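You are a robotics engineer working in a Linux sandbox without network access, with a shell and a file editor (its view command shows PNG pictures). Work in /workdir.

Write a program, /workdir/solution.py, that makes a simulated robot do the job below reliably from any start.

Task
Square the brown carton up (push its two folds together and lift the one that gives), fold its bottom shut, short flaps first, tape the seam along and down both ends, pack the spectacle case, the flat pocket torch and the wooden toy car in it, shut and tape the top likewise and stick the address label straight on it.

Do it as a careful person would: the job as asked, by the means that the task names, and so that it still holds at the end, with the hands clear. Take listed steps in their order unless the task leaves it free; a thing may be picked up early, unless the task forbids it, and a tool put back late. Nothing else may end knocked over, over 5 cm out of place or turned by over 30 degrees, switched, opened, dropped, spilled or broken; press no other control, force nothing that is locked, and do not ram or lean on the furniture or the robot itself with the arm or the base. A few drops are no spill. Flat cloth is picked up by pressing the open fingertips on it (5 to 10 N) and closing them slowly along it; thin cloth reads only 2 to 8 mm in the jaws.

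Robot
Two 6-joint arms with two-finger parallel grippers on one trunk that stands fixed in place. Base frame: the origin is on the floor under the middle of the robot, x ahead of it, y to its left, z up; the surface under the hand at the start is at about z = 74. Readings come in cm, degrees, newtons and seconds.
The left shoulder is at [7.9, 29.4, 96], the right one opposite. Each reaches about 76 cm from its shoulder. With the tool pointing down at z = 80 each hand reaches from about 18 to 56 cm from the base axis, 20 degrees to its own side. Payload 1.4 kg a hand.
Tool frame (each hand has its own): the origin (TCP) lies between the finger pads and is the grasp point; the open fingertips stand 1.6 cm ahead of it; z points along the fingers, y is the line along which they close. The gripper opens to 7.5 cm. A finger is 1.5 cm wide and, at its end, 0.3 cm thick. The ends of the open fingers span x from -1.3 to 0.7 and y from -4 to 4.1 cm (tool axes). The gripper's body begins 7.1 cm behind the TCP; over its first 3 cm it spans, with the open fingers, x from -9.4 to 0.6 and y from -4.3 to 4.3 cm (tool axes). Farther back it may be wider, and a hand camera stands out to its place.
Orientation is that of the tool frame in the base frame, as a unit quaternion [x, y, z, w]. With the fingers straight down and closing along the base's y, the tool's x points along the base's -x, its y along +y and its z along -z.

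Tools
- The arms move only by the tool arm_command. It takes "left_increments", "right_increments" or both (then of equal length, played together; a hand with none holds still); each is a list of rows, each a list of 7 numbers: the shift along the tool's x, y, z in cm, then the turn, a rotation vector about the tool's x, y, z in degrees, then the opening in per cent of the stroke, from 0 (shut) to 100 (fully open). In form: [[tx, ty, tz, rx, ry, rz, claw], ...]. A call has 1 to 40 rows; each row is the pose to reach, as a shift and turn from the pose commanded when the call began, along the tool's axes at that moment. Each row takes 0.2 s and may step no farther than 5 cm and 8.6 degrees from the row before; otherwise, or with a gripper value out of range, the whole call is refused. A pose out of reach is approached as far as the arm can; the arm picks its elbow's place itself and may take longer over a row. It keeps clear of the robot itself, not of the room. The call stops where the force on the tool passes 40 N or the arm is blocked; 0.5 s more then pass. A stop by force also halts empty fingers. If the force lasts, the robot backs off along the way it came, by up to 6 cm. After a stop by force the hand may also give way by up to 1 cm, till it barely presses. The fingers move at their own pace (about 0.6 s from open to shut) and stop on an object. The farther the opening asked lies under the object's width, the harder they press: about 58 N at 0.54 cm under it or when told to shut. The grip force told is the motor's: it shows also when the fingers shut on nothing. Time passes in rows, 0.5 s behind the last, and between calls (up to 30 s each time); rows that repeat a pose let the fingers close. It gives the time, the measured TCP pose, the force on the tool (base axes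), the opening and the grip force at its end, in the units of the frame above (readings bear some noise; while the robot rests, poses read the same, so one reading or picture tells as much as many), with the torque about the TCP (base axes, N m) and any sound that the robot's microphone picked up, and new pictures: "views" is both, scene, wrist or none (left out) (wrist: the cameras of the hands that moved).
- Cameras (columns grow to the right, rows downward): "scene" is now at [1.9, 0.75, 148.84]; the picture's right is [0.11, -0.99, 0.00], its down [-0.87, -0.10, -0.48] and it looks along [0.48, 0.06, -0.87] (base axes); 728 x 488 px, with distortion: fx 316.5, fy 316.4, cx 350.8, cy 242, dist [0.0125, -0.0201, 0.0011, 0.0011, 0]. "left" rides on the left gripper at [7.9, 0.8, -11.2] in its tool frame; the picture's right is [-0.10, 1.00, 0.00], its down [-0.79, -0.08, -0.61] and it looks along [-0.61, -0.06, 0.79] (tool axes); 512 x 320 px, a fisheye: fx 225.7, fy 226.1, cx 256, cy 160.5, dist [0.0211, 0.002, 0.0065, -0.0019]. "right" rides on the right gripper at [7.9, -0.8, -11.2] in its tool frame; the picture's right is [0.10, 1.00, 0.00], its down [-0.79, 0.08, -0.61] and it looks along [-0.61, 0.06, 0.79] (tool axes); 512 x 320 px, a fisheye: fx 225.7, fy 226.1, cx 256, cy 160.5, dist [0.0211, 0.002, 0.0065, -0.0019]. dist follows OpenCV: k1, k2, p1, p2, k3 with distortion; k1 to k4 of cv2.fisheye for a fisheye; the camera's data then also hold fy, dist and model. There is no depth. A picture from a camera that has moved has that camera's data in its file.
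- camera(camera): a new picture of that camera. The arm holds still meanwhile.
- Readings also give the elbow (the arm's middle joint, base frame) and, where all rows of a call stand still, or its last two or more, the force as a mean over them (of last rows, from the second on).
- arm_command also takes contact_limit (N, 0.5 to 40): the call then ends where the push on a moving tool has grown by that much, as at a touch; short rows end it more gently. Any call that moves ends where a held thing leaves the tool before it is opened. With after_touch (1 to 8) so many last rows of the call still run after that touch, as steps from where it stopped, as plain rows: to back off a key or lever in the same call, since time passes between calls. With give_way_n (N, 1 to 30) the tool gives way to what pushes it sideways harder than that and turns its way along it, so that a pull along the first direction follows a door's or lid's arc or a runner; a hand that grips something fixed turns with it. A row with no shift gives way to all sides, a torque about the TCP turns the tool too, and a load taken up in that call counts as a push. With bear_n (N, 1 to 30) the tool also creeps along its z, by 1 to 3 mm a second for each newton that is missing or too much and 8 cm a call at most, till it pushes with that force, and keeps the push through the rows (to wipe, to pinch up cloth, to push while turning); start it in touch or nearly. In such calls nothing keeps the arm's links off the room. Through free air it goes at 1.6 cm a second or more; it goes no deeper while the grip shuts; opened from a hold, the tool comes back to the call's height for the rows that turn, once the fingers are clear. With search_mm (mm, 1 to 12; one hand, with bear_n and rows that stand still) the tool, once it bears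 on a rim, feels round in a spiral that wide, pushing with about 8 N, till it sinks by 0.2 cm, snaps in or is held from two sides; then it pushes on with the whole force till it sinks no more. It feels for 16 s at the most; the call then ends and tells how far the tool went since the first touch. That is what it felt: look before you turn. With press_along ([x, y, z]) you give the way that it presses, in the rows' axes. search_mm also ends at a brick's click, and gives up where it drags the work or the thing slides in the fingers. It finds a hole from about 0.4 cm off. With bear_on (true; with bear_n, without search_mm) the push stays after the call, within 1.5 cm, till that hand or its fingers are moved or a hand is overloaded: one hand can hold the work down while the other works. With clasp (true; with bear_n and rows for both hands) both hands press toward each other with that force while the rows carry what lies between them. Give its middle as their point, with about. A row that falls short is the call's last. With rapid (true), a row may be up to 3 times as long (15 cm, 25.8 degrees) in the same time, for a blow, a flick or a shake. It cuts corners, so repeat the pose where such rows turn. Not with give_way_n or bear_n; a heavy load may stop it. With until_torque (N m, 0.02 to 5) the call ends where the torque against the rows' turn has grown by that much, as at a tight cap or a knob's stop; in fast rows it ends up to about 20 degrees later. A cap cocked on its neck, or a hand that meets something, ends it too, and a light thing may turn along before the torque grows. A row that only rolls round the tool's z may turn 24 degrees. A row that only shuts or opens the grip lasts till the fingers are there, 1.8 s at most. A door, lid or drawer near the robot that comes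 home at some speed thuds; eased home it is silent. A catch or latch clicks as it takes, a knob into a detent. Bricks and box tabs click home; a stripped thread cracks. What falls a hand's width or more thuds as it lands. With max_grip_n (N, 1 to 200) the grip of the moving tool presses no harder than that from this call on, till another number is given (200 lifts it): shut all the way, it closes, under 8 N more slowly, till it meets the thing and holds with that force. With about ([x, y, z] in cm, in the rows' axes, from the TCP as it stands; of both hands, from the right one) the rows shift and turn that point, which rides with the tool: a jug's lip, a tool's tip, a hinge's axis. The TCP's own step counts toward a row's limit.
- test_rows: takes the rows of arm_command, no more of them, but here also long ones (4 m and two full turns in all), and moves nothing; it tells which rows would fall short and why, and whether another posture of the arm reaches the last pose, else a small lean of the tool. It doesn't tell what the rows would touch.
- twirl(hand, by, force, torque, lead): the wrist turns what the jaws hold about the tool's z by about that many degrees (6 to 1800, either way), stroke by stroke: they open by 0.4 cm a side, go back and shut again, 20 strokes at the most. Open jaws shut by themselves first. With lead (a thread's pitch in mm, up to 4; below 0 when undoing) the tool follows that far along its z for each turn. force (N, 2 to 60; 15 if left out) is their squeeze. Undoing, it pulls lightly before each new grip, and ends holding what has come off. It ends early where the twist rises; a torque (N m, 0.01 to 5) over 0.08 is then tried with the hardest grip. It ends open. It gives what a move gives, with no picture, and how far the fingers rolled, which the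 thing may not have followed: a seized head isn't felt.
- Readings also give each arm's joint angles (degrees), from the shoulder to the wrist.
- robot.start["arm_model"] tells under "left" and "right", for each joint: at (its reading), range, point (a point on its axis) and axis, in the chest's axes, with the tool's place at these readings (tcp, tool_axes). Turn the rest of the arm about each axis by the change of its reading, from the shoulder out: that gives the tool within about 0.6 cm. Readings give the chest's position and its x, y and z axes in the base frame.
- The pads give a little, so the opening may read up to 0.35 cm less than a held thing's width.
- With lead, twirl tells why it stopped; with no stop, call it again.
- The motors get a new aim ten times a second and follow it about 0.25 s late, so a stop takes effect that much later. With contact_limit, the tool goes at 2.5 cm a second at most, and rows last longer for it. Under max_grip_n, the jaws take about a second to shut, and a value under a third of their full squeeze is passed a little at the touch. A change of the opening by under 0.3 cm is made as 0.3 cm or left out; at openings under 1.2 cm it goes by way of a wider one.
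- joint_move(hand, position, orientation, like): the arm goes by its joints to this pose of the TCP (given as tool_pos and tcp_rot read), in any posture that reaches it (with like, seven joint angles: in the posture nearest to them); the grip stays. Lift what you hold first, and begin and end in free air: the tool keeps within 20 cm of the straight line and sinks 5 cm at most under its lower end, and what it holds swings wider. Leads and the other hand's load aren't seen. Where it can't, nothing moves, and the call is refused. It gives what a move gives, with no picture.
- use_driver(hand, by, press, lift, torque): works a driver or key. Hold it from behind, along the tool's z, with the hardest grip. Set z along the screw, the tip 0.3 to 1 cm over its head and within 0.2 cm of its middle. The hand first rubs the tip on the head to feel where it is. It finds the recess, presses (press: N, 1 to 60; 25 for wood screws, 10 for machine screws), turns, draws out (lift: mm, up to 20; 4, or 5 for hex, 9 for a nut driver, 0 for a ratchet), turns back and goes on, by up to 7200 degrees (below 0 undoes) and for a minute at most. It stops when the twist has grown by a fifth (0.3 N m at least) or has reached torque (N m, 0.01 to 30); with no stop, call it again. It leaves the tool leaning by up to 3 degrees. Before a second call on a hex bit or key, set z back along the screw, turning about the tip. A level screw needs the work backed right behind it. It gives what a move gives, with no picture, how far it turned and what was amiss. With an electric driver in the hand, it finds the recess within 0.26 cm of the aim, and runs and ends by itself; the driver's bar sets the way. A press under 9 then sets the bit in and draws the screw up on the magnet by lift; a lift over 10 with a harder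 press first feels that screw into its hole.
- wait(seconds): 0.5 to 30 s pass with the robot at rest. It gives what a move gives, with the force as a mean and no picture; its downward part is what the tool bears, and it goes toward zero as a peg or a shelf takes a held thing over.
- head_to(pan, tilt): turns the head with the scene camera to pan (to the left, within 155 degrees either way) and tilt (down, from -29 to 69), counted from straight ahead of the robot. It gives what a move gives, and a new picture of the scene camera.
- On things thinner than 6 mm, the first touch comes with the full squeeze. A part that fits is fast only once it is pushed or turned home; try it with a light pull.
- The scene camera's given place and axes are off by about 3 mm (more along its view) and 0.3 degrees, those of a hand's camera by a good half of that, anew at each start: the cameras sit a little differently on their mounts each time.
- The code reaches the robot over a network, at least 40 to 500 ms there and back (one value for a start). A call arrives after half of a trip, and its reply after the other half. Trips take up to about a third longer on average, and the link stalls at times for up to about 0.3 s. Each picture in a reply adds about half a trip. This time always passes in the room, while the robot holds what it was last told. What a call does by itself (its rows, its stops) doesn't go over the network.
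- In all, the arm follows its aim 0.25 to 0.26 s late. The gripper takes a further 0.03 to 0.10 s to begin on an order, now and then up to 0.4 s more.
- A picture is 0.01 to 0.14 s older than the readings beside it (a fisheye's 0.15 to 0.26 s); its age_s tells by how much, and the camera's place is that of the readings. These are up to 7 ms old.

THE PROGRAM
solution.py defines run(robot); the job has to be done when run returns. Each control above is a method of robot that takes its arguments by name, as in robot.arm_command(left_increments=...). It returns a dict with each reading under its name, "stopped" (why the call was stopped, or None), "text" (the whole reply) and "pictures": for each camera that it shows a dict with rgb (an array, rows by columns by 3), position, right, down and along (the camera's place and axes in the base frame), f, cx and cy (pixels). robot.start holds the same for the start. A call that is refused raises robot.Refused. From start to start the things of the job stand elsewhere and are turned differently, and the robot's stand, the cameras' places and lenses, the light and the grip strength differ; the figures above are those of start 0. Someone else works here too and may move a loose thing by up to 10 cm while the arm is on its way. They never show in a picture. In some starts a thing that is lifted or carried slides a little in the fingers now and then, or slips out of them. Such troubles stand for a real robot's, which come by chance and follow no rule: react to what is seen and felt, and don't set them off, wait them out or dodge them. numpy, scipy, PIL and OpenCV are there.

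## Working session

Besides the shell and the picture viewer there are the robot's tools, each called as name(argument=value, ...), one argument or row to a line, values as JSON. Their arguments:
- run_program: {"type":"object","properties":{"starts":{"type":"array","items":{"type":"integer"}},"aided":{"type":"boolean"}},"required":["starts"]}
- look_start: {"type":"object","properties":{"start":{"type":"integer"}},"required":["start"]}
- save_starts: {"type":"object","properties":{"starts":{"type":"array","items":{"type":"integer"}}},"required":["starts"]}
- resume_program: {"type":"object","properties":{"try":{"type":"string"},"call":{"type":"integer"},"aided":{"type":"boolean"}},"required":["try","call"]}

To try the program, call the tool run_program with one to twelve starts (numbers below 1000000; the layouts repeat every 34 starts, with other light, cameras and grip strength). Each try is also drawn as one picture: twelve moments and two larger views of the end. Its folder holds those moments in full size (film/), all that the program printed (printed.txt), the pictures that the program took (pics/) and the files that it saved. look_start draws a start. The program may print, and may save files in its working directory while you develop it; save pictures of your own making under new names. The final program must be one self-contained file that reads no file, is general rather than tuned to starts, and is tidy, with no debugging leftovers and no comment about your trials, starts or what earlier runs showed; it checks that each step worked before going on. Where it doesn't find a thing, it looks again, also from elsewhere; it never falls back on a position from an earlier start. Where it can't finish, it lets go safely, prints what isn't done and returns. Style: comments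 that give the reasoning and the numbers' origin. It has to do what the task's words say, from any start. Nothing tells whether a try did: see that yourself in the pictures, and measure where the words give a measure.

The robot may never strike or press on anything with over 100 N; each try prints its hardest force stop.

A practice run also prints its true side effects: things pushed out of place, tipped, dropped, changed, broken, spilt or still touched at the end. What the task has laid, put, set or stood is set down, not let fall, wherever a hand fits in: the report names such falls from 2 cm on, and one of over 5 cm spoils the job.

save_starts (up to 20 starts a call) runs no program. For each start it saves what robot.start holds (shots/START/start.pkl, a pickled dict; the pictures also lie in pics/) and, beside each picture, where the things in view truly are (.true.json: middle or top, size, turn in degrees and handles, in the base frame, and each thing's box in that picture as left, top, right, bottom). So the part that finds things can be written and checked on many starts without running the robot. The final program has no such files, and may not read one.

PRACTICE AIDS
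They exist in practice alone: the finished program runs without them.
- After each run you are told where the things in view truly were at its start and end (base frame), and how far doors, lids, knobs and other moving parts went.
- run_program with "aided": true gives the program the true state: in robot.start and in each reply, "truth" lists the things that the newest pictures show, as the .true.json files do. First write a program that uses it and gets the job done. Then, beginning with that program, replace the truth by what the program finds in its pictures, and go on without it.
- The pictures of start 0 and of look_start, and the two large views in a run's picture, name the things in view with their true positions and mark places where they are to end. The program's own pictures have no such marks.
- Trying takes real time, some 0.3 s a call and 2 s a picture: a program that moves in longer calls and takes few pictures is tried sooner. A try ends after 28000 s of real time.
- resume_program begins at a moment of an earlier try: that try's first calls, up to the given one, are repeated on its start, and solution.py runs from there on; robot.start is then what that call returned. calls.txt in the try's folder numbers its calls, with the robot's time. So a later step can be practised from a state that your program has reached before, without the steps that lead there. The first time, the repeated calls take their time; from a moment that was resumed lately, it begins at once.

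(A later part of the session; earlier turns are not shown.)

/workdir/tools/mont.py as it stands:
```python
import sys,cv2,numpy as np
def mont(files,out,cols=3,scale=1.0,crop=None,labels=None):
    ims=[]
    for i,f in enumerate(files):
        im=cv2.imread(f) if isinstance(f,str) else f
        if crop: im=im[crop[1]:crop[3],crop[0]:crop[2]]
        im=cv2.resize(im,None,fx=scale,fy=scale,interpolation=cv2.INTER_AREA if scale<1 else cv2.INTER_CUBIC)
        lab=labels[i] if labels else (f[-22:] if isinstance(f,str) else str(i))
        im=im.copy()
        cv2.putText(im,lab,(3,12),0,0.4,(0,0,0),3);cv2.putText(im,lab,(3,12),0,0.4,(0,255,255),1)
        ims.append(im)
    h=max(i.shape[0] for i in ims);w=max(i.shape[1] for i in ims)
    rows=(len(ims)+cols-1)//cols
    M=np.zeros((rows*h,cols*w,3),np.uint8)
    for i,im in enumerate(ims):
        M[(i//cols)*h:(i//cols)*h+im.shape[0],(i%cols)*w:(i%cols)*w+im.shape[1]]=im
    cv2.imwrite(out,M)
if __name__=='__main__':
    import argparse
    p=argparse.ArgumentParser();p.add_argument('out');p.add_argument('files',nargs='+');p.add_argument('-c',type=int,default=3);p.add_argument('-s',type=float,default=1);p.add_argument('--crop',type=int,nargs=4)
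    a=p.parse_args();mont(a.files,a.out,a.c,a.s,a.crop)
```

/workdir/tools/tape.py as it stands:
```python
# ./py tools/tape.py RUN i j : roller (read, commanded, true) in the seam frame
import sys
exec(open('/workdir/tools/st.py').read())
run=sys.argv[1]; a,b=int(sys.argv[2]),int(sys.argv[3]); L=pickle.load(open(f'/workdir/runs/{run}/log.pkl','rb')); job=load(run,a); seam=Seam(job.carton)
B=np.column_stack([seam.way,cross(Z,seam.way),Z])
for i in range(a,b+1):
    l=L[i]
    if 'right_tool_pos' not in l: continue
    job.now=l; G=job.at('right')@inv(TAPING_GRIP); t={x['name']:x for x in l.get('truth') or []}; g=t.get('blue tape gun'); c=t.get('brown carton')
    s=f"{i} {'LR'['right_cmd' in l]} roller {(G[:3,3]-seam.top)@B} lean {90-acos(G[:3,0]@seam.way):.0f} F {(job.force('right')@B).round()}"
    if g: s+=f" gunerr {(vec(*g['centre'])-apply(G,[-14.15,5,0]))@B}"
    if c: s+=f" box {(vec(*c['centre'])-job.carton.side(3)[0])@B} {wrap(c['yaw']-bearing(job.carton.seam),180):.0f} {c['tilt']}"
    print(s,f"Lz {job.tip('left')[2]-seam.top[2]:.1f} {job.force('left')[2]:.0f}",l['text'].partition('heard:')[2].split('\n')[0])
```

```bash
cd /workdir && cat src/arms.py && cat src/steps1.py
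```

```text
# ---------------------------------------------------------------- moving
class Failed(Exception):
    """A step did not work and the job cannot go on."""


class Stopped(Failed):
    """A move ended early: the hand met something, or lost what it held."""


class Missed(Failed):
    """A thing was not where the hand went for it."""


def differ(A, B, shift, turn):
    """Whether two poses are more than so many centimetres or degrees apart."""
    return max(np.divide(gap(A, B), (shift, turn))) > 1


def other(hand):
    return HANDS[hand == "left"]


def tip_at(p, R):
    """The tool pose that has the finger ends at p."""
    return pose(p - R @ TIP, R)


def pointing(p, pitch, azimuth, roll=0):
    """Finger ends at p, pointing down by pitch. With no roll the jaws are level and the camera is below."""
    z = heading(azimuth) * cos(pitch) - Z * sin(pitch)
    return tip_at(p, frame(z, y=heading(azimuth + 90)) @ rot(Z, roll))


def drawn_back(T, by):
    return T @ pose([0, 0, -by])


def steps(A, B, step, turn):
    d, a = gap(A, B)
    return max(1, int(np.ceil(max(d / step, a / turn) - 1e-6)))


ARMS_APART = 1.5  # the robot itself refuses to bring its arms closer than about this
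Plan = namedtuple("Plan", "score choice way")


def feasible(plan, what, least=-1.0):
    """The balls round the hand are generous, so a plan may cut into them a little."""
    if plan.score < least:
        raise Failed("found no way to " + what)
    return plan


class Arms:
    """Turns poses in the base frame into rows, and keeps track of what was commanded."""

    def __init__(self, robot):
        self.robot, self.heard = robot, []
        self.note(robot.start)
        self.aim = {h: self.at(h) for h in HANDS}
        self.opening = {h: self.width(h) for h in HANDS}
        self.load = {h: np.zeros((0, 4)) for h in HANDS}  # balls round a held thing, in the tool frame
        self.blocks = {}
        self.missed = []  # poses in which the jaws have just failed to get hold
        self.random = np.random.default_rng(0)

    def note(self, reply):
        if "left_tool_pos" in reply:
            self.now = reply
        self.heard += reply.get("text", "").partition("heard:")[2].split("\n")[0].replace(",", " ").split()
        return reply

    def call(self, name, **args):
        return self.note(getattr(self.robot, name)(**args))

    def at(self, hand):
        return pose(self.now[hand + "_tool_pos"], Rot.from_quat(self.now[hand + "_tcp_rot"]).as_matrix())

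    def tip(self, hand):
        return apply(self.at(hand), TIP)

    def width(self, hand):
        return self.now[hand + "_grip_width"]

    def force(self, hand):
        return vec(*self.now[hand + "_ft_force"])

    def play(self, paths, **options):
        """One row for each pose."""
        count = max(map(len, paths.values()))
        paths = {h: p + p[-1:] * (count - len(p)) for h, p in paths.items()}
        for i in range(0, count, 40):
            for h, path in paths.items():
                moves = [inv(self.aim[h]) @ T for T in path[i:i + 40]]
                claw = float(np.clip(self.opening[h] / 0.075, 0, 100))
                options[h + "_increments"] = [[*M[:3, 3].tolist(), *rotvec(M[:3, :3]).tolist(), claw] for M in moves]
            reply = self.call("arm_command", **options)
            for h, path in paths.items():
                short = reply["stopped"] or h + " hand out of reach" in reply["text"]
                self.aim[h] = self.at(h) if short else path[i:i + 40][-1]
            if reply["stopped"]:
                raise Stopped("a move was stopped: %s" % reply["stopped"])

    def glide(self, left=(), right=(), step=2.5, turn=7, hold=0, **options):
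        """Straight moves through the given poses, both hands in step."""
        ways = {h: list(w) for h, w in zip(HANDS, (left, right)) if len(w)}
        paths, last = {h: [] for h in ways}, dict(self.aim)
        for i in range(max(map(len, ways.values()))):
            goals = {h: w[min(i, len(w) - 1)] for h, w in ways.items()}
            n = max(steps(last[h], T, step, turn) for h, T in goals.items())
            for h, T in goals.items():
                paths[h] += [blend(last[h], T, (k + 1) / n) for k in range(n)]
            last = goals
        self.play({h: p + p[-1:] * hold for h, p in paths.items()}, **options)

    def move(self, hand, *way, **options):
        self.glide(**{hand: way}, **options)

    def jaws(self, hand, opening, **options):
        self.opening[hand] = opening
        self.play({hand: [self.aim[hand]] * 3}, **options)

    def ahead(self, hand, T):
        """The command that brings the hand to T if it lags as it does now."""
        return T @ inv(self.at(hand)) @ self.aim[hand]

    def settle(self, goals, within=0.25, axes=(1, 1, 1), turn=False):
        """Makes up for the soft joints' lag till the readings are at the goals. Gives the lag by hand."""
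        if turn:
            self.glide(**{h: [self.ahead(h, T)] for h, T in goals.items()})
        for _ in range(2):
            errors = {h: (T[:3, 3] - self.at(h)[:3, 3]) * axes for h, T in goals.items()}
            if max(np.linalg.norm(e) for e in errors.values()) < within:
                break
            self.glide(**{h: [shifted(self.aim[h], np.clip(e, -1.5, 1.5))] for h, e in errors.items()})
        return {h: self.aim[h][:3, 3] - T[:3, 3] for h, T in goals.items()}

    def feel(self, hands, way, force=5.0, step=0.3, farthest=3.0):
        """Edges the hands on till each meets something. Gives where their finger ends then read.

        The hands must have come that way already, so that the joints' friction is in the first reading. Steps are
        short since an upright hand is as stiff as 30 N a centimetre.
        """
        before = {h: self.force(h) @ way for h in hands}
        going = list(hands)
        for _ in range(int(farthest / step)):
            self.glide(**{h: [shifted(self.aim[h], step * way)] for h in going})
            going = [h for h in going if before[h] - self.force(h) @ way < force]
            if not going:
                break
        return {h: self.tip(h) for h in hands}

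    def body(self, hand):
        """Balls round an arm where it is now."""
        return self.shape(hand, solve(hand, self.at(hand))[0])

    def shape(self, hand, q, opening=None):
        """Balls round an arm and what it holds."""
        b = balls(hand, q, self.opening[hand] if opening is None else opening)
        load = self.load[hand]
        if len(load):
            b = np.vstack([np.column_stack([apply(chain(hand, q)[0], load[:, :3]), load[:, 3]]), b])
        return b

    def shapes(self, hand, way, opening=None):
        return [self.shape(hand, solve(hand, T)[0], w) for T, w in zip(way, np.broadcast_to(opening, len(way)))]

    def clearance(self, hand, q, mate=None, skip=()):
        b = self.shape(hand, q)
        blocks = [k for name, ks in self.blocks.items() if name not in skip for k in ks]
        free = min(room(b, blocks), (b[:, 2] - b[:, 3]).min() - TABLE, own_room(hand, b))
        return free if mate is None else min(free, apart(b, mate) - ARMS_APART)

    def route(self, hand, goal, keep=3.0):
        """Joint angles along a free way to a pose: straight if possible, else by two random trees."""
        mate = self.body(other(hand))
        ends = [np.clip(solve(hand, T)[0], Q_LO + 0.5, Q_HI - 0.5) for T in (self.aim[hand], goal)]
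        tight = [self.clearance(hand, q, mate) for q in ends]
        places = [chain(hand, q)[0][:3, 3] for q in ends]

        def free(q):
            # Less room has to do close to an end that has less itself.
            p = chain(hand, q)[0][:3, 3]
            need = min([keep] + [c - 0.9 / keep + 0.15 * np.linalg.norm(p - e) for c, e in zip(tight, places)])
            return self.clearance(hand, q, mate) > need

        def joined(a, b):
            n = int(np.abs((b - a) * vec(1, 1, 0.8, 0.5, 0.5, 0.4)).max() / 2) + 1
            return all(free(a + (b - a) * k / n) for k in sorted(range(1, n + 1), key=lambda k: -(k & -k)))

        if joined(*ends):
            return ends
        trees = [[(q, None)] for q in ends]
        for tree, T in zip(trees, (self.aim[hand], goal)):
            # From a tight spot, the way out is mostly upward or backward.
            for q, margin in (solve(hand, shifted(drawn_back(T, back), up * Z)) for back in (0, 6) for up in (5, 14)):
                if margin > 0 and joined(tree[0][0], q):
                    tree.append((q, tree[0]))
        lo = np.maximum(np.minimum(*ends) - 50, vec(-100, -60, -70, -80, -75, -112))
        hi = np.minimum(np.maximum(*ends) + 50, vec(100, 80, 80, 84, 75, 112))
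        for k in range(1200):
            mine, theirs = trees[k % 2], trees[1 - k % 2]
            target = theirs[k // 2][0] if k < 2 * len(theirs) and k < 10 else self.random.uniform(lo, hi)
            near = min(mine, key=lambda node: np.linalg.norm(node[0] - target))
            q = near[0] + (target - near[0]) * min(1, 35 / np.linalg.norm(target - near[0]))
            if not joined(near[0], q):
                continue
            mine.append((q, near))
            meet = min(theirs, key=lambda node: np.linalg.norm(node[0] - q))
            if joined(q, meet[0]):
                halves = [[], []]
                for half, node in zip(halves, (mine[-1], meet) if k % 2 == 0 else (meet, mine[-1])):
                    while node:
                        half.append(node[0])
                        node = node[1]
                way = halves[0][::-1] + halves[1]
                for _ in range(40):
                    i, j = sorted(self.random.choice(len(way) - 1, 2))
                    a, b = (way[n] + (way[n + 1] - way[n]) * self.random.uniform() for n in (i, j))
                    if i < j and joined(a, b):
                        way[i + 1:j + 1] = [a, b]
                return way
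        if keep > 1:
            return self.route(hand, goal, keep / 2)
        raise Failed("found no free way for the %s arm" % hand)

    def travel(self, hand, goal, step=4.0, turn=8.0):
        """A move through free air, round whatever is known to stand there."""
        for _ in range(3):
            self.play({hand: self.rows_to(hand, goal, step, turn)})
            # No friction or load drags a hand this far: the robot has cut a move short, and its aim is not the one noted here.
            if not differ(self.at(hand), goal, *((4.5, 13) if len(self.load[hand]) else (1.1, 5))):
                return
            self.aim[hand] = self.at(hand)
        raise Failed("the %s arm does not get through" % hand)

    def rows_to(self, hand, goal, step, turn):
        way = self.route(hand, goal)
        fine = [chain(hand, a + (b - a) * t)[0] for a, b in zip(way, way[1:])
                for t in np.linspace(0, 1, int(np.abs(b - a).max() * 1.5) + 2)[1:]][:-1] + [goal]
        path, last = [], self.aim[hand]
        for T, after in zip(fine, fine[1:] + [None]):
            if after is None or steps(last, after, step, turn) > 1:
                n = steps(last, T, step, turn)
                path += [blend(last, T, (k + 1) / n) for k in range(n)]
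                last = T
        return path

    def rate(self, hand, way, opening=None, skip=(), work=None, mates=None, floor=-99.0):
        """The least room along a way, in cm; 5 degrees to a joint's limit count as 1 cm.

        For each pose, opening may give the jaws' width, work the blocks that the finger ends work on,
        and mates the other arm's balls.
        """
        blocks = [k for name, ks in self.blocks.items() if name not in skip for k in ks]
        solved, held = [], len(self.load[hand])
        worst = 99.0 if all(differ(T, bad, 1.5, 10) for T in way for bad in self.missed) else -0.5
        for T in way:
            q, margin = solve(hand, T)
            worst = min(worst, margin / 5)
            if worst <= floor:
                return worst
            solved.append(q)
        for i, (q, width) in enumerate(zip(solved, np.broadcast_to(opening, len(way)))):
            b = self.shape(hand, q, width)
            # The finger ends are meant to touch; what lies behind them may come close, if it must.
            rest = np.delete(b[held:], FINGER_ENDS, 0)
            near = min(room(rest, work[i] if work else ()), (rest[:, 2] - rest[:, 3]).min() - TABLE)
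            worst = min(worst, room(b, blocks), own_room(hand, b), 2.5 * near)
            if mates:
                worst = min(worst, apart(b, mates[i]) - ARMS_APART)
            if worst <= floor:
                break
        return worst

    def choose(self, hand, make, choices, cost=None, enough=3.0, **rating):
        """Of the ways that make() gives for the choices (if any), the one with the most room, less its cost."""
        best = Plan(-99.0, None, None)
        priced = [(cost(*choice) if cost else 0, choice) for choice in itertools.product(*choices)]
        for price, choice in sorted(priced, key=lambda entry: entry[0]):
            way = make(*choice) if enough - price > best.score else None
            if way:
                score = min(enough, self.rate(hand, way, floor=best.score + price, **rating)) - price
                if score > best.score:
                    best = Plan(score, choice, way)
        return best

    def choose_both(self, make, choices, **options):
        """Ways that the two hands can go at the same time; choices and ways are given by hand."""
        alone = {h: self.choose(h, partial(make, h), choices, **options) for h in HANDS}
        best = Plan(-99.0, None, None)
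        if min(plan.score for plan in alone.values()) <= best.score:
            return best
        for first in HANDS:
            score, choice, way = alone[first]
            second = other(first)
            mates = self.shapes(first, way, options.get("opening"))
            mate = self.choose(second, partial(make, second), choices, mates=mates, **options)
            if min(score, mate.score) > best.score:
                best = Plan(min(score, mate.score), {first: choice, second: mate.choice}, {first: way, second: mate.way})
            if best.score >= min(plan.score for plan in alone.values()):
                break
        return best


# ---------------------------------------------------------------- keeping track
# Both arms turned out to the sides, and head poses (pan, tilt). From the first, the whole table shows.
PARKED = {hand: chain(hand, vec(yaw, -5, 5, 80, 0, 0))[0] for hand, yaw in zip(HANDS, (82, -82))}
HEAD_POSES = [(-12, 58), (20, 55), (-40, 55), (-12, 40)]
OPEN = 7.5


class Job(Arms):
    """The arms, and what is known about the things on the table."""

    def __init__(self, robot):
        super().__init__(robot)
        self.places, self.colours, self.head = {}, {}, None
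        self.outline = self.carton = self.bench = self.gun_home = self.gun_spot = None
        self.reserved = np.zeros((0, 4))  # balls round what the coming moves will sweep over

    def put(self, name, T):
        self.places[name], self.blocks[name] = T, KINDS[name].blocks(T)

    def remove(self, name):
        self.places.pop(name, None)
        self.blocks.pop(name, None)

    def put_carton(self, carton):
        self.remove("carton")
        self.carton, self.blocks["carton"] = carton, carton.hull()

    def reserve(self, spheres=np.zeros((0, 4))):
        self.reserved = spheres[spheres[:, 2] - spheres[:, 3] < TABLE + 8]

    def others(self, *names):
        return [block for name, blocks in self.blocks.items() if name not in names for block in blocks]

    def inside_edge(self, points):
        """How far the points all are within the table's edge."""
        return min(cv2.pointPolygonTest(self.outline, (float(p[0]), float(p[1])), True) for p in points)

    def park(self, *hands):
        for hand in hands:
            if gap(self.aim[hand], PARKED[hand])[0] > 1:
                self.travel(hand, PARKED[hand])

    def look(self, camera="scene", head=HEAD_POSES[0]):
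        if camera == "scene" and head != self.head:
            reply, self.head = self.call("head_to", pan=head[0], tilt=head[1]), head
        else:
            reply = self.call("camera", camera=camera)
        pic = reply["pictures"][camera]
        colour = table_colour(pic["rgb"])
        if colour is not None:
            self.colours[camera] = colour
        if not self.colours:
            raise Failed("cannot see the table")
        colour = self.colours.get(camera, next(iter(self.colours.values())))
        return Sight(pic, colour, self.at(camera)[:3, 3] if camera in HANDS else None)

    def find(self, name, sight):
        """Looks for a thing where no other one is known to be. Tells whether it showed."""
        known = self.places.get(name)
        if sight.fisheye:
            allowed = sight.draw([prism(known, circle(0, 0, 32), 0, 0)]) > 0
        else:
            allowed = grown(sight.draw([prism(pose(TABLE * Z), self.outline[:, 0], 0, 0)]), 3)
        solids = [solid for n, T in self.places.items() if n != name for solid in KINDS[n].solids(T)]
        if solids:
            allowed &= ~grown(sight.draw(solids), 3)
        T = KINDS[name].find(sight, allowed)
        if T is not None:
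            # The goods are the same from either end: keep the end that was meant.
            turn = 180 if name in GOODS and known is not None and T[:3, 0] @ known[:3, 0] < 0 else 0
            self.put(name, T @ pose(0 * Z, rot(Z, turn)))
        return T is not None

    def search(self, *names):
        """Looks for things with the head, from pose to pose and with the free arms out of the way."""
        self.park(*[hand for hand in HANDS if not len(self.load[hand])])
        for head in HEAD_POSES:
            sight = self.look(head=head)
            if self.outline is None:
                self.outline = sight.table()
            names = [name for name in names if not self.find(name, sight)]
            if not names:
                return
        raise Failed("cannot find the " + ", ".join(names))

    def see_carton(self, guess, shear=0, around=1.5):
        """Fits the carton's place on the table, and its shear within so many degrees. None if it doesn't fit."""
        def model(x, y, yaw, more=0):
            return guess.but(shear=guess.shear + more).moved(vec(x, y, 0), yaw).resting()

        for head in HEAD_POSES[:3]:
            sight = self.look(head=head)
            hidden = sight.behind(np.vstack([self.body(hand) for hand in HANDS]), 0.7) & ~sight.mask("table")
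            score = np.where(sight.mask("card", "tape"), 1.0, np.where(hidden | sight.mask("red", "blue", "lime"), 0.0, -1.0))
            shifts = np.linspace(-around, around, 2 * int(around / 2.5) + 1)
            shears = [(more,) for more in np.linspace(-shear, shear, 5)] if shear else [()]
            starts = [(x, y, 0, *more) for x in shifts for y in shifts for more in shears]
            found, share, against = sight.fit(score, lambda *p: model(*p).panels(), starts, (2, 2, 8, 10)[:len(starts[0])])
            drawn = sight.draw(model(*found).panels())
            known = [solid for name, T in self.places.items() for solid in KINDS[name].solids(T)]
            beside = sight.mask("card") & grown(drawn, 20) & ~grown(drawn | sight.draw(known), 2)
            if TRACE: print("      fit %.2f %.2f %.3f" % (share, against, beside.sum() / drawn.sum()))
            if share > 0.4 and against < 0.08 and beside.sum() < 0.06 * drawn.sum():
                self.put_carton(model(*found))
                return self.carton
        return self.see_carton(guess, shear, 10) if around < 10 else None


def choose_bench(job):
    """Where the carton is to stand for folding and taping.

    By the joints' ranges, the right hand can draw the tape gun along a seam that heads -57 degrees through (46, -23)
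    while the left one holds the flaps; nearer to the robot, the seam has to be farther right and more across.
    The place gives way to the table's edge, the feeder and the leaflet.
    """
    def place(nearer, aside, turn):
        return lying(46 - nearer, -23 - 0.4 * nearer + aside, -57 - 0.7 * nearer + turn)

    def worth(nearer, aside, turn):
        body = Block(place(nearer, aside, turn) @ pose(10 * Z), (LENGTH + 0.7, WIDTH + 0.7, 20))
        free = room(body.balls(), job.blocks["label"] + job.blocks["leaflet"])
        edge = job.inside_edge(corners(body))
        return min(free, 6) + 2 * min(edge, 1) - 0.25 * abs(nearer) - 0.3 * abs(aside) - 0.2 * abs(turn)

    return place(*max(itertools.product(range(-3, 9), (-4, -2, 0, 2, 4), (-5, 0, 5)), key=lambda choice: worth(*choice)))


def bench_room(job):
    """The part of the table that the carton takes up at the bench, with room for shearing it and for the tape gun."""
    return Block(job.bench @ pose(-1.5 * X), (41, 23, 40))
```

```bash
cd /workdir && ls runs 2>/dev/null | tail -5; ls -d */ ; cat tools/pic.py | head -30; cat show
```

```text
074_start17
074_start20
074_start22
074_start3
074_start8
__pycache__/
pics/
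runs/
shots/
src/
start0/
tools/
view/
# ./py tools/pic.py RUN_startN i j ... [-c cols] [-s scale] [-z 1 = no crop]: pictures of these log entries -> /tmp/m.png
import sys,glob,os,cv2
sys.path.insert(0,'/workdir/tools')
from mont import mont
a=sys.argv[1:]; opt={}
for k in('-c','-s','-z'):
    if k in a: i=a.index(k); opt[k]=float(a[i+1]); del a[i:i+2]
files=[];labs=[]
for w in a:
    if 'start' in w:
        d='/workdir/runs/'+w; run=w
        pics=sorted(glob.glob(d+'/pics/*.png'),key=lambda f:int(os.path.basename(f).split('_')[0])); pics=[p for p in pics if not os.path.basename(p).startswith('000')]
        idx=[int(l.split()[0]) for l in open(d+'/calls.txt') if l.split()[-1] in('camera','head_to')][-len(pics):]
        if os.path.exists(d+'/offset'): idx=[i-int(open(d+'/offset').read()) for i in idx]
        continue
    k=min(range(len(idx)),key=lambda k:abs(idx[k]-int(w))); im=cv2.imread(pics[k])
    if not opt.get('-z'): im=im[30:330,230:550] if 'scene' in pics[k] else im[10:310,96:416]
    files.append(im); labs.append(f'{run} #{idx[k]}')
mont(files,'/tmp/m.png',int(opt.get('-c',3)),opt.get('-s',1.6),None,labs)
#!/bin/bash
# ./show RUN(prefix) [width] [lines]
for d in /workdir/runs/$1*; do echo "## $(basename $d)"; grep -v '^ *$' $d/printed.txt | cut -c1-${2:-170} | tail -${3:-40}; done
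```

```bash
cd /workdir && ls runs/074_start3 runs/074_start3/film; grep -n "camera\|head_to" runs/074_start3/calls.txt | tail -12; grep -v "^   seen" runs/074_start3/printed.txt | tail -70 | cut -c1-150
```

```text
runs/074_start3:
calls.txt
film
film.png
log.pkl
pics
printed.txt
solution.py

runs/074_start3/film:
00_0s.png
01_64s.png
02_143s.png
03_204s.png
04_309s.png
05_380s.png
06_440s.png
07_556s.png
08_645s.png
09_698s.png
10_775s.png
11_785s.png
235:235 555.6 s camera
237:237 559.0 s camera
244:244 571.7 s camera
250:250 580.2 s camera
251:251 580.6 s camera
294:294 675.8 s camera
296:296 679.2 s camera
302:302 691.1 s camera
306:306 698.0 s camera
307:307 698.4 s camera
340:340 781.5 s camera
341:341 784.8 s head_to
== survey #3 t8 cpu1
== moved wooden toy car #40 t76 cpu9
== square_up #72 t134 cpu14
== stand_up #79 t155 cpu14
== set_square #93 t193 cpu16
== moved tape gun #106 t214 cpu16
== bend_short_flap #115 t239 cpu17
== iron_short_flap #121 t261 cpu18
== bend_short_flap #131 t287 cpu19
== iron_short_flap #137 t309 cpu19
== spread_near_flap #152 t338 cpu21
== hold_short_flaps #155 t348 cpu21
== finish_long_flap #166 t380 cpu22
== finish_long_flap #178 t408 cpu23
== iron_long_flaps #185 t440 cpu24
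== shut_end #185 t440 cpu24
== press_long_flaps #199 t468 cpu26
   heard 208 snap, rip
   heard 218 snap, rip
   heard 224 snap
== draw_tape #226 t531 cpu27
== press_long_flaps #251 t580 cpu28
   heard 265 snap
== draw_tape #285 t651 cpu29
== press_long_flaps #307 t698 cpu30
   heard 324 snap, rip
   heard 330 snap
== draw_tape #332 t758 cpu31
FAILED Failed('the tape does not cover the seam') ['tape_seam:2075']
                                                                                                                                                      
```

```bash
cd /workdir && ./py tools/pic.py 074_start3 199 231 251 289 307 340 -c 3 -s 1.6; ./py tools/tape.py 074_start3 200 226 | cut -c1-170
```

```text
200 L roller [-17.4   2.5  -1.6] lean 18 F [ 4.  2. -6.] gunerr [0.4 0.4 0.3] box [-0.6  0.3  0. ] -0 90 Lz -0.5 14 
201 R roller [-17.7   0.1  -5.2] lean 8 F [ 3.  2. -5.] gunerr [0.5 0.5 0.1] box [-0.6  0.3  0. ] -0 90 Lz -0.5 15 
202 R roller [-13.8  -0.4  -5.4] lean 6 F [-5.  0. -4.] gunerr [0.2 0.5 0.1] box [-0.6  0.3  0. ] -0 90 Lz -0.4 15  rip
203 R roller [-13.9  -0.1  -5.3] lean 8 F [-0.  1. -5.] gunerr [0.3 0.5 0.2] box [-0.6  0.3  0. ] -0 90 Lz -0.4 14 
204 R roller [-13.8  -0.   -2. ] lean 8 F [ 1.  1. -7.] gunerr [0.2 0.4 0.2] box [-0.6  0.3  0.2] -0 90 Lz -0.4 15 
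205 R roller [-13.8   0.   -1.5] lean 8 F [-1.  1. -7.] gunerr [0.2 0.5 0.2] box [-0.6  0.3  0. ] -0 90 Lz -0.4 15 
206 R roller [-13.8   0.1  -1.1] lean 8 F [-2.  1. -5.] gunerr [0.2 0.4 0.2] box [-0.6  0.3  0. ] -0 90 Lz -0.4 14 
207 R roller [-13.7   0.   -0.5] lean 9 F [-5. -0. -1.] gunerr [0.2 0.5 0.2] box [-0.6  0.3  0. ] -0 90 Lz -0.5 14 
208 R roller [-13.5  -0.1  -0.1] lean 9 F [-2.  1. -3.] gunerr [0.3 0.5 0.1] box [-0.6  0.3  0. ] -0 90 Lz -0.5 15  snap, rip
209 R roller [-10.6   0.4   0.8] lean 14 F [ 2.  2. -5.] gunerr [0.3 0.4 0.2] box [-0.6  0.3  0. ] -0 90 Lz -0.5 15 
210 R roller [-10.4   0.1   0.5] lean 11 F [-2. -0.  5.] gunerr [0.6 0.4 0.3] box [-0.6  0.3  0. ] -0 90 Lz -0.5 14  rip
211 R roller [-4.6 -0.3  0.6] lean -4 F [-4. -1.  2.] gunerr [0.6 0.3 0.4] box [-0.6  0.3  0. ] -0 90 Lz -0.5 15  rip, rip
212 R roller [ 0.5 -0.1  0.7] lean -10 F [-3. -1.  1.] gunerr [0.6 0.3 0.3] box [-0.6  0.3  0. ] -0 90 Lz -0.5 16  rip, rip
213 L roller [ 0.6 -0.1  0.7] lean -10 F [-1. -1.  2.] gunerr [0.6 0.3 0.3] box [-0.6  0.3  0. ] -0 90 Lz 4.4 0 
214 L roller [ 0.7 -0.1  0.7] lean -10 F [-1.  0.  3.] gunerr [0.6 0.2 0.3] box [-0.6  0.3  0. ] -0 90 Lz 3.9 -1 
215 L roller [0.8 0.  0.6] lean -10 F [-1. -0.  0.] gunerr [0.6 0.2 0.4] box [-0.5  1.2  0. ] -0 90 Lz -0.0 22 
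216 R roller [ 2.4 -0.2  0.9] lean -24 F [-0. -1.  3.] gunerr [0.7 0.2 0.3] box [-0.5  1.2  0. ] -0 90 Lz -0.0 21 
217 R roller [ 4.5 -0.2  1.2] lean -38 F [-1. -1.  4.] gunerr [0.7 0.2 0.1] box [-0.5  1.2  0. ] -0 90 Lz -0.0 21 
218 R roller [ 5.9 -0.2  1.6] lean -52 F [-1. -1.  3.] gunerr [ 0.6  0.4 -0.1] box [-0.5  1.2  0. ] -0 90 Lz -0.0 21  snap, rip
219 R roller [12.2  0.1 -0.5] lean -48 F [-1.  1. -5.] gunerr [ 0.8  0.4 -0.3] box [-0.6  1.2  0. ] -0 90 Lz -0.0 21  rip
220 R roller [12.4 -0.2 -0.6] lean -51 F [ 0. -0. -3.] gunerr [ 0.7  0.3 -0.4] box [-0.6  1.2  0. ] -0 90 Lz -0.0 22 
221 R roller [10.  -0.4 -0.5] lean -51 F [ 5. -1. -4.] gunerr [ 1.1  0.3 -0.3] box [-0.6  1.2  0. ] -0 90 Lz -0.0 21 
222 R roller [10.  -0.3 -0. ] lean -52 F [ 2.  1. -4.] gunerr [ 1.1  0.3 -0.3] box [-0.6  1.2  0. ] -0 90 Lz -0.0 21 
223 R roller [10.1 -0.2 -4.2] lean -52 F [ 4. -0. -2.] gunerr [ 1.   0.3 -0.3] box [-0.6  1.2  0. ] -0 90 Lz -0.0 21 
224 R roller [10.  -0.3 -4.3] lean -44 F [ 4.  0. -6.] gunerr [ 1.1  0.2 -0.3] box [-0.6  1.2  0. ] -0 90 Lz -0.0 21  snap
225 R roller [15.9 -0.3  6.3] lean -22 F [-2.  2. -6.] gunerr [1.3 0.2 0. ] box [-0.6  1.2  0. ] -0 90 Lz -0.0 21 
226 L roller [15.8 -0.3  6.3] lean -22 F [-0.  1. -6.] gunerr [1.3 0.1 0.1] box [-0.6  0.6  0. ] -0 90 Lz 5.2 0 
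```

View /tmp/m.png

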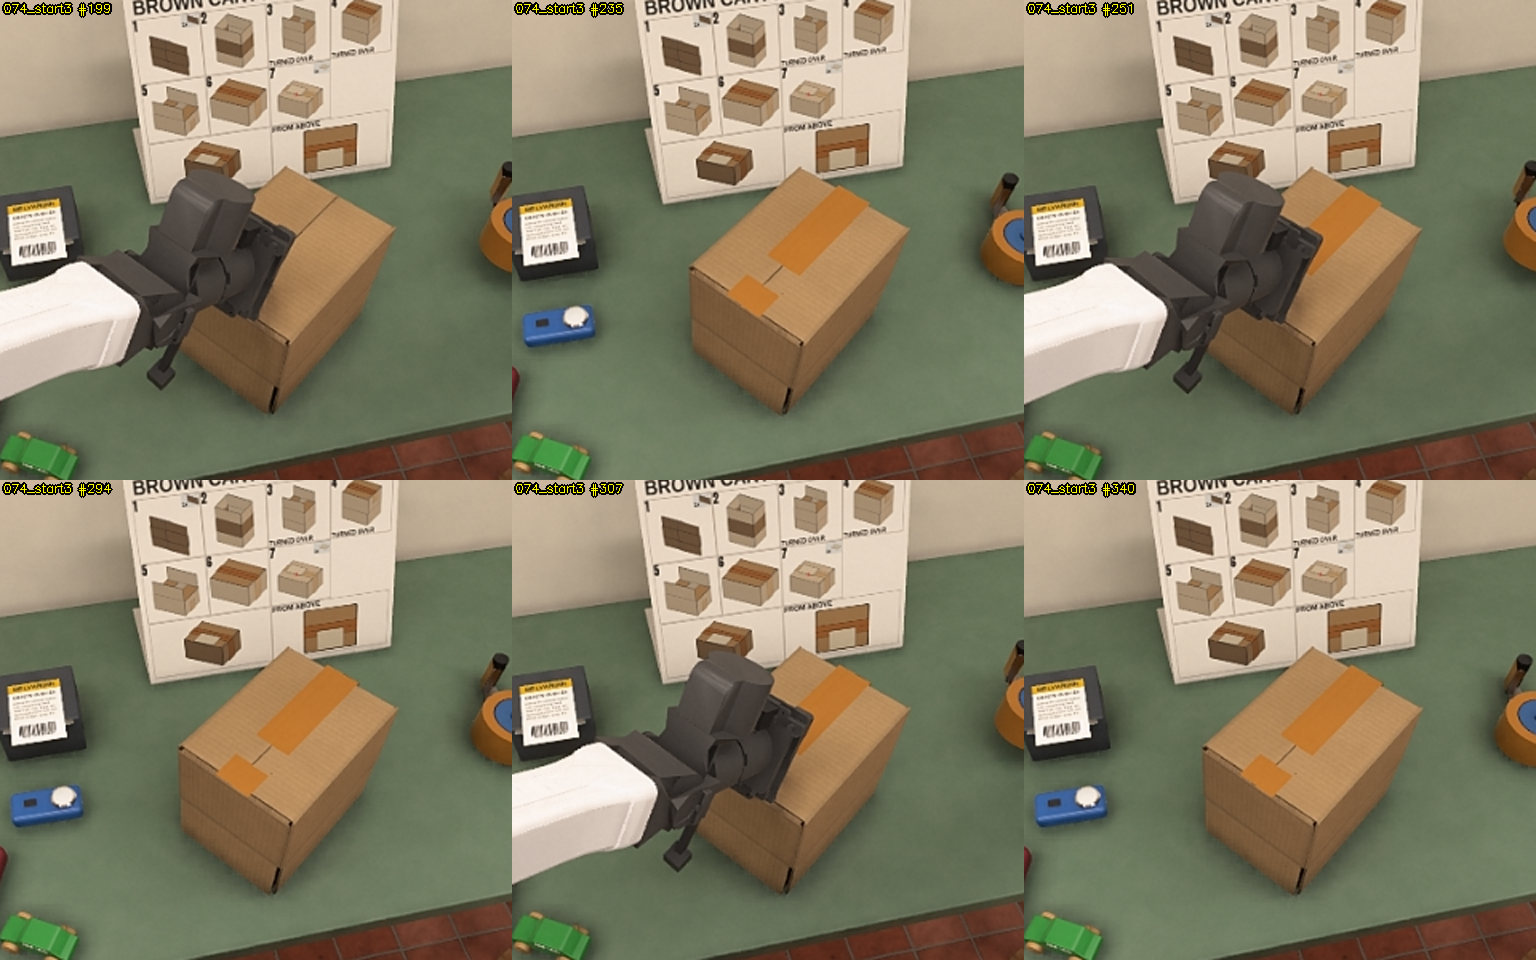

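```bash
cd /workdir; grep -n "ROLLER\|TAPING_GRIP\|GUN_" src/geo.py src/model.py src/see.py src/steps2.py | cut -c1-220
```

```text
src/see.py:160:ROLLER, ROLL, ROLL_RADIUS, HANDLE_Y, GUN_HALF = 1.2, vec(-10.45, 5.75, 0), 5.3, 3.2, 2.9
src/see.py:161:GUN_WEIGHT, GUN_MIDDLE = 4.5, vec(-13, 4.5, 0)
src/see.py:175:    from_roll = pose(GUN_HALF * Z - ROLL)
src/steps2.py:19:TAPING_GRIP = gun_grip(20, -19.5, -1)
src/steps2.py:152:    return lying(x, y, yaw) @ pose([19.5, -HANDLE_Y, GUN_HALF])
src/steps2.py:193:    start = (job.places["tape gun"] @ TAPING_GRIP)[:2, 3]
src/steps2.py:197:        good = solve("right", gun @ TAPING_GRIP)[1] > 4 and lies_clear(job, "tape gun", gun)
src/steps2.py:199:        return good and come_down(gun @ TAPING_GRIP) + come_down(gun @ gun_grip(30, -21, 1))
src/steps2.py:208:    if out_of_the_way(job, "tape gun", gun) < 0 or job.rate("right", come_down(gun @ TAPING_GRIP), OPEN, ["tape gun"]) < 0.6:
src/steps2.py:226:    home, middle = job.gun_home, apply(job.gun_home, GUN_MIDDLE)
src/steps2.py:230:        if not differ(job.places["tape gun"] @ pose(GUN_MIDDLE), home @ pose(GUN_MIDDLE), leeway, 5.5 * leeway):
```

```bash
cd /workdir && cat tools/tape.py; ls runs | grep "^06[0-9]"; ./py tools/tape.py 074_start20 195 300 2>&1| cut -c1-150 | grep -v " L roller" | awk 'NR<=60'
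```

```text
# ./py tools/tape.py RUN i j : roller (read, commanded, true) in the seam frame
import sys
exec(open('/workdir/tools/st.py').read())
run=sys.argv[1]; a,b=int(sys.argv[2]),int(sys.argv[3]); L=pickle.load(open(f'/workdir/runs/{run}/log.pkl','rb')); job=load(run,a); seam=Seam(job.carton)
B=np.column_stack([seam.way,cross(Z,seam.way),Z])
for i in range(a,b+1):
    l=L[i]
    if 'right_tool_pos' not in l: continue
    job.now=l; G=job.at('right')@inv(TAPING_GRIP); t={x['name']:x for x in l.get('truth') or []}; g=t.get('blue tape gun'); c=t.get('brown carton')
    s=f"{i} {'LR'['right_cmd' in l]} roller {(G[:3,3]-seam.top)@B} lean {90-acos(G[:3,0]@seam.way):.0f} F {(job.force('right')@B).round()}"
    if g: s+=f" gunerr {(vec(*g['centre'])-apply(G,[-14.15,5,0]))@B}"
    if c: s+=f" box {(vec(*c['centre'])-job.carton.side(3)[0])@B} {wrap(c['yaw']-bearing(job.carton.seam),180):.0f} {c['tilt']}"
    print(s,f"Lz {job.tip('left')[2]-seam.top[2]:.1f} {job.force('left')[2]:.0f}",l['text'].partition('heard:')[2].split('\n')[0])
060_start3
061_start3
062_start3
063_start3
064_start3
065_start3
066_start0
066_start14
066_start3
066_start8
067_start3
068_start3
069_start0
069_start1
069_start14
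069_start3
069_start8
069_start9
196 R roller [-17.8  -0.   -5.2] lean 8 F [-1.  0. -5.] gunerr [ 0.1 -0.2 -1.4] box [-0.2  0.6  0. ] 0 90 Lz 0.7 18 
197 R roller [-12.6  -0.1  -5.4] lean 8 F [-5. -1. -3.] gunerr [-0.2 -0.1 -1.3] box [-0.2  0.6  0. ] 0 90 Lz 0.7 16 
198 R roller [-12.5  -0.1  -5.4] lean 8 F [-6.  0. -4.] gunerr [-0.2 -0.1 -1.4] box [-0.2  0.6  0. ] 0 90 Lz 0.7 17 
199 R roller [-12.5  -0.2  -1.9] lean 8 F [-2.  0. -6.] gunerr [-0.2 -0.1 -1.3] box [-0.2  0.6  0. ] 0 90 Lz 0.7 18 
200 R roller [-12.5  -0.2  -1.4] lean 8 F [-5. -1. -3.] gunerr [-0.2 -0.1 -1.3] box [-0.2  0.6  0. ] 0 90 Lz 0.7 17 
201 R roller [-12.5  -0.2  -1. ] lean 8 F [-2.  0. -6.] gunerr [-0.2 -0.1 -1.3] box [-0.2  0.6  0. ] 0 90 Lz 0.7 17 
202 R roller [-12.5  -0.2  -0.6] lean 8 F [-2.  1. -6.] gunerr [-0.2 -0.1 -1.3] box [-0.2  0.6  0. ] 0 90 Lz 0.7 17 
203 R roller [-12.5  -0.2  -0.2] lean 8 F [-1.  2. -6.] gunerr [-0.2 -0.1 -1.2] box [-0.2  0.6  0. ] 0 90 Lz 0.7 16 
204 R roller [-12.5  -0.2   0.3] lean 8 F [-1.  1. -6.] gunerr [-0.2 -0.1 -1.3] box [-0.2  0.6  0. ] 0 90 Lz 0.7 17  rip
205 R roller [-12.5  -0.3   0.6] lean 8 F [-0.  1. -5.] gunerr [-0.2 -0.1 -1.2] box [-0.2  0.6  0. ] 0 90 Lz 0.7 17 
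206 R roller [-12.3  -0.2   1.3] lean 8 F [ 1.  1. -5.] gunerr [-0.2 -0.2 -1.2] box [-0.2  0.6  0. ] 0 90 Lz 0.7 17 
207 R roller [-11.6  -0.3   1.9] lean 9 F [-0.  1. -4.] gunerr [-0.1 -0.1 -1.2] box [-0.2  0.6  0. ] 0 90 Lz 0.7 17  rip
208 R roller [-9.2  0.5  2.3] lean 14 F [ 2.  1. -4.] gunerr [-0.  -0.1 -1.1] box [-0.2  0.6  0. ] 0 90 Lz 0.7 17 
209 R roller [-9.1  0.2  2.1] lean 11 F [-2. -0.  5.] gunerr [ 0.2 -0.1 -1.1] box [-0.2  0.5  0. ] 0 90 Lz 0.7 16  rip
210 R roller [-4.9 -0.5  2.5] lean -4 F [-2. -1.  4.] gunerr [-0.2  0.  -1.4] box [-0.2  0.5  0. ] 0 90 Lz 0.7 18  rip, rip
211 R roller [ 0.4 -0.2  2.7] lean -11 F [-1. -3.  2.] gunerr [-0.4  0.  -1.6] box [-0.2  0.5  0. ] 0 90 Lz 0.7 16  rip, rip
215 R roller [3.9 0.1 2.6] lean -24 F [-0. -1.  2.] gunerr [-0.8 -0.1 -1.5] box [-0.2  1.2  0. ] 0 90 Lz 0.0 22  rip
216 R roller [6.4 0.5 2.1] lean -37 F [1. 0. 0.] gunerr [-1.  -0.2 -1.3] box [-0.2  1.3  0. ] 0 90 Lz 0.0 22  rip
217 R roller [8.  0.3 1.4] lean -50 F [-1. -0. -1.] gunerr [-1.1 -0.5 -0.9] box [-0.2  1.3  0. ] 0 90 Lz 0.0 23 
218 R roller [10.8  0.2  1.2] lean -51 F [-1.  1. -0.] gunerr [-1.2 -0.6 -0.8] box [-0.2  1.3  0. ] 0 90 Lz 0.0 22 
219 R roller [10.8  0.2  1.2] lean -51 F [-1.  2. -2.] gunerr [-1.2 -0.6 -0.8] box [-0.2  1.3  0. ] 0 90 Lz 0.0 22 
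220 R roller [9.4 0.6 1.1] lean -55 F [ 1. -1.  1.] gunerr [-1.  -0.7 -0.7] box [-0.2  1.3  0. ] 0 90 Lz 0.0 23 
221 R roller [7.3 1.2 1.2] lean -56 F [ 1. -2. -2.] gunerr [-0.9 -0.7 -0.8] box [-0.2  1.3  0. ] 0 90 Lz 0.0 22 
222 R roller [5.5 1.2 0.2] lean -62 F [1. 0. 8.] gunerr [-0.9 -0.7 -0.3] box [-0.2  1.3  0. ] 0 90 Lz 0.0 23  rip
223 R roller [4.5 0.6 0.5] lean -55 F [1. 1. 6.] gunerr [-0.9 -0.6 -0.5] box [-0.2  1.3  0. ] 0 90 Lz 0.0 22 
224 R roller [ 3.9 -0.2  0.7] lean -50 F [1. 1. 7.] gunerr [-1.  -0.5 -0.5] box [-0.2  1.3  0. ] 0 90 Lz 0.0 23 
225 R roller [ 3.4 -1.3  1. ] lean -44 F [1. 1. 8.] gunerr [-0.9 -0.3 -0.7] box [-0.2  1.3  0. ] 0 90 Lz 0.0 22 
226 R roller [ 3.  -2.8  1.5] lean -38 F [ 1.  1. 10.] gunerr [-0.9  0.1 -0.8] box [-0.2  1.3  0. ] 0 90 Lz 0.0 23 
227 R roller [ 2.8 -4.2  2. ] lean -32 F [-1.  2.  9.] gunerr [-1.1  0.1 -0.9] box [-0.2  1.3  0. ] 0 90 Lz 0.0 21 
228 R roller [ 2.9 -5.7  2.5] lean -26 F [-1.  1. 10.] gunerr [-1.   0.2 -1.1] box [-0.2  1.3  0. ] 0 90 Lz 0.0 22 
229 R roller [ 2.9 -7.   2.8] lean -20 F [ 1.  2. 10.] gunerr [-0.9  0.2 -1.2] box [-0.2  1.3  0. ] 0 90 Lz 0.0 22 
230 R roller [16.  -0.9  6.3] lean -2 F [ 0.  1. -6.] gunerr [-0.4  0.2 -1.8] box [-0.2  1.6  0. ] 0 90 Lz 0.1 22  snap
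232 R roller [-38.6   5.9 -14.7] lean -11 F [ 1. -0. -1.] gunerr [ 0.9 -1.4 -0.1] box [0.  0.8 0. ] 1 90 Lz 5.4 1 
233 R roller [-38.8   4.7 -14.7] lean -11 F [ 2.  4. 12.] gunerr [ 0.9 -1.5  0.2] box [0.  0.8 0. ] 1 90 Lz 5.4 0 
234 R roller [-39.3   5.5 -15.2] lean -11 F [ 3. -3.  6.] gunerr [ 1.2 -1.9  0.2] box [0.  0.8 0. ] 1 90 Lz 5.3 -0 
235 R roller [-37.7   5.7 -15.9] lean -10 F [ 4.  1. 11.] gunerr [-0.5 -2.   0.1] box [0.  0.8 0. ] 1 90 Lz 5.3 0 
236 R roller [-39.6   6.7 -12.5] lean -12 F [-1. -0. -1.] gunerr [ 1.1 -2.8 -3.7] box [0.  0.8 0. ] 1 90 Lz 5.3 0 
237 R roller [ 7.6 36.9  0.5] lean 54 F [-1.  0. -1.] box [0.  0.8 0. ] 1 90 Lz 5.3 0 
238 R roller [ 7.2 37.6  2. ] lean 53 F [-1.  0.  0.] box [0.  0.8 0. ] 1 90 Lz 5.3 -1 
241 R roller [-39.4   6.3 -11.2] lean -11 F [3. 0. 0.] gunerr [ 1.1 -2.5 -4.4] box [0.  0.8 0. ] 1 90 Lz 9.9 1 
243 R roller [-39.6   4.9 -11. ] lean -10 F [ 3. -0.  0.] gunerr [ 1.4 -1.2 -4.5] box [0.  0.8 0. ] 1 90 Lz 9.9 0 
244 R roller [-39.4   5.1 -15.5] lean -10 F [1. 1. 2.] gunerr [ 1.2 -1.4 -0.1] box [0.  0.8 0. ] 1 90 Lz 9.9 1 
245 R roller [-39.4   5.1 -15.6] lean -10 F [ 0. -0.  0.] gunerr [ 1.2 -1.5  0. ] box [0.  0.8 0. ] 1 90 Lz 9.9 0 
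246 R roller [-39.2   5.7 -12. ] lean -10 F [ 1. -0. -5.] gunerr [ 1.2 -1.5 -0.3] box [0.  0.8 0. ] 1 90 Lz 9.9 1 
255 R roller [-16.8   0.2  -5.7] lean 9 F [-1.  0. -4.] gunerr [ 0.1 -0.1 -1.3] box [0.  0.8 0. ] 1 90 Lz 0.7 16 
256 R roller [-12.3  -0.1  -5.5] lean 7 F [-7. -0. -4.] gunerr [-0.2  0.  -1.3] box [-0.   0.8  0. ] 1 90 Lz 0.7 17 
257 R roller [-12.2  -0.1  -5.6] lean 7 F [-6. -2. -3.] gunerr [-0.3 -0.  -1.3] box [-0.   0.8  0. ] 1 90 Lz 0.7 17 
258 R roller [-12.2  -0.1  -2.1] lean 7 F [-3.  0. -5.] gunerr [-0.2 -0.1 -1.2] box [-0.   0.8  0. ] 1 90 Lz 0.7 17  rip
259 R roller [-12.2  -0.1  -1.5] lean 7 F [-3.  1. -5.] gunerr [-0.2 -0.1 -1.2] box [-0.   0.8  0. ] 1 90 Lz 0.7 17 
260 R roller [-12.2  -0.1  -1.2] lean 7 F [-2.  1. -5.] gunerr [-0.2 -0.1 -1.3] box [-0.   0.8  0. ] 1 90 Lz 0.7 17 
261 R roller [-12.2  -0.1  -0.7] lean 7 F [-2.  1. -5.] gunerr [-0.3 -0.  -1.2] box [-0.   0.8  0. ] 1 90 Lz 0.7 18 
262 R roller [-12.2  -0.1  -0.3] lean 7 F [-0.  1. -6.] gunerr [-0.2 -0.1 -1.2] box [-0.   0.8  0. ] 1 90 Lz 0.7 17 
263 R roller [-12.3  -0.1   0.1] lean 7 F [-1.  1. -5.] gunerr [-0.2 -0.1 -1.2] box [-0.   0.8  0. ] 1 90 Lz 0.7 17 
264 R roller [-12.2  -0.1   0.5] lean 7 F [-2.  1. -6.] gunerr [-0.3 -0.1 -1.2] box [-0.   0.8  0. ] 1 90 Lz 0.7 17 
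265 R roller [-12.2  -0.    0.9] lean 7 F [-0.  1. -6.] gunerr [-0.2 -0.  -1.2] box [-0.   0.8  0. ] 1 90 Lz 0.7 16 
266 R roller [-11.4  -0.2   1.8] lean 8 F [-1.  1. -3.] gunerr [-0.3 -0.1 -1.2] box [-0.   0.8  0. ] 1 90 Lz 0.7 17  rip
267 R roller [-8.6  0.5  2.3] lean 13 F [ 2.  1. -6.] gunerr [ 0.   0.  -1.2] box [-0.   0.8  0. ] 1 90 Lz 0.7 17 
268 R roller [-8.2  0.3  2. ] lean 11 F [-2.  1.  6.] gunerr [ 0.2 -0.  -1.1] box [-0.   0.6  0. ] 1 90 Lz 0.7 17  rip
269 R roller [-4.2 -0.4  2.5] lean -4 F [-2. -1.  4.] gunerr [-0.2  0.  -1.4] box [-0.   0.6  0. ] 1 90 Lz 0.7 17  rip, rip
270 R roller [ 1.2 -0.1  2.7] lean -11 F [-1. -1.  2.] gunerr [-0.4  0.2 -1.5] box [-0.   0.6  0. ] 1 90 Lz 0.7 16  rip, rip
```

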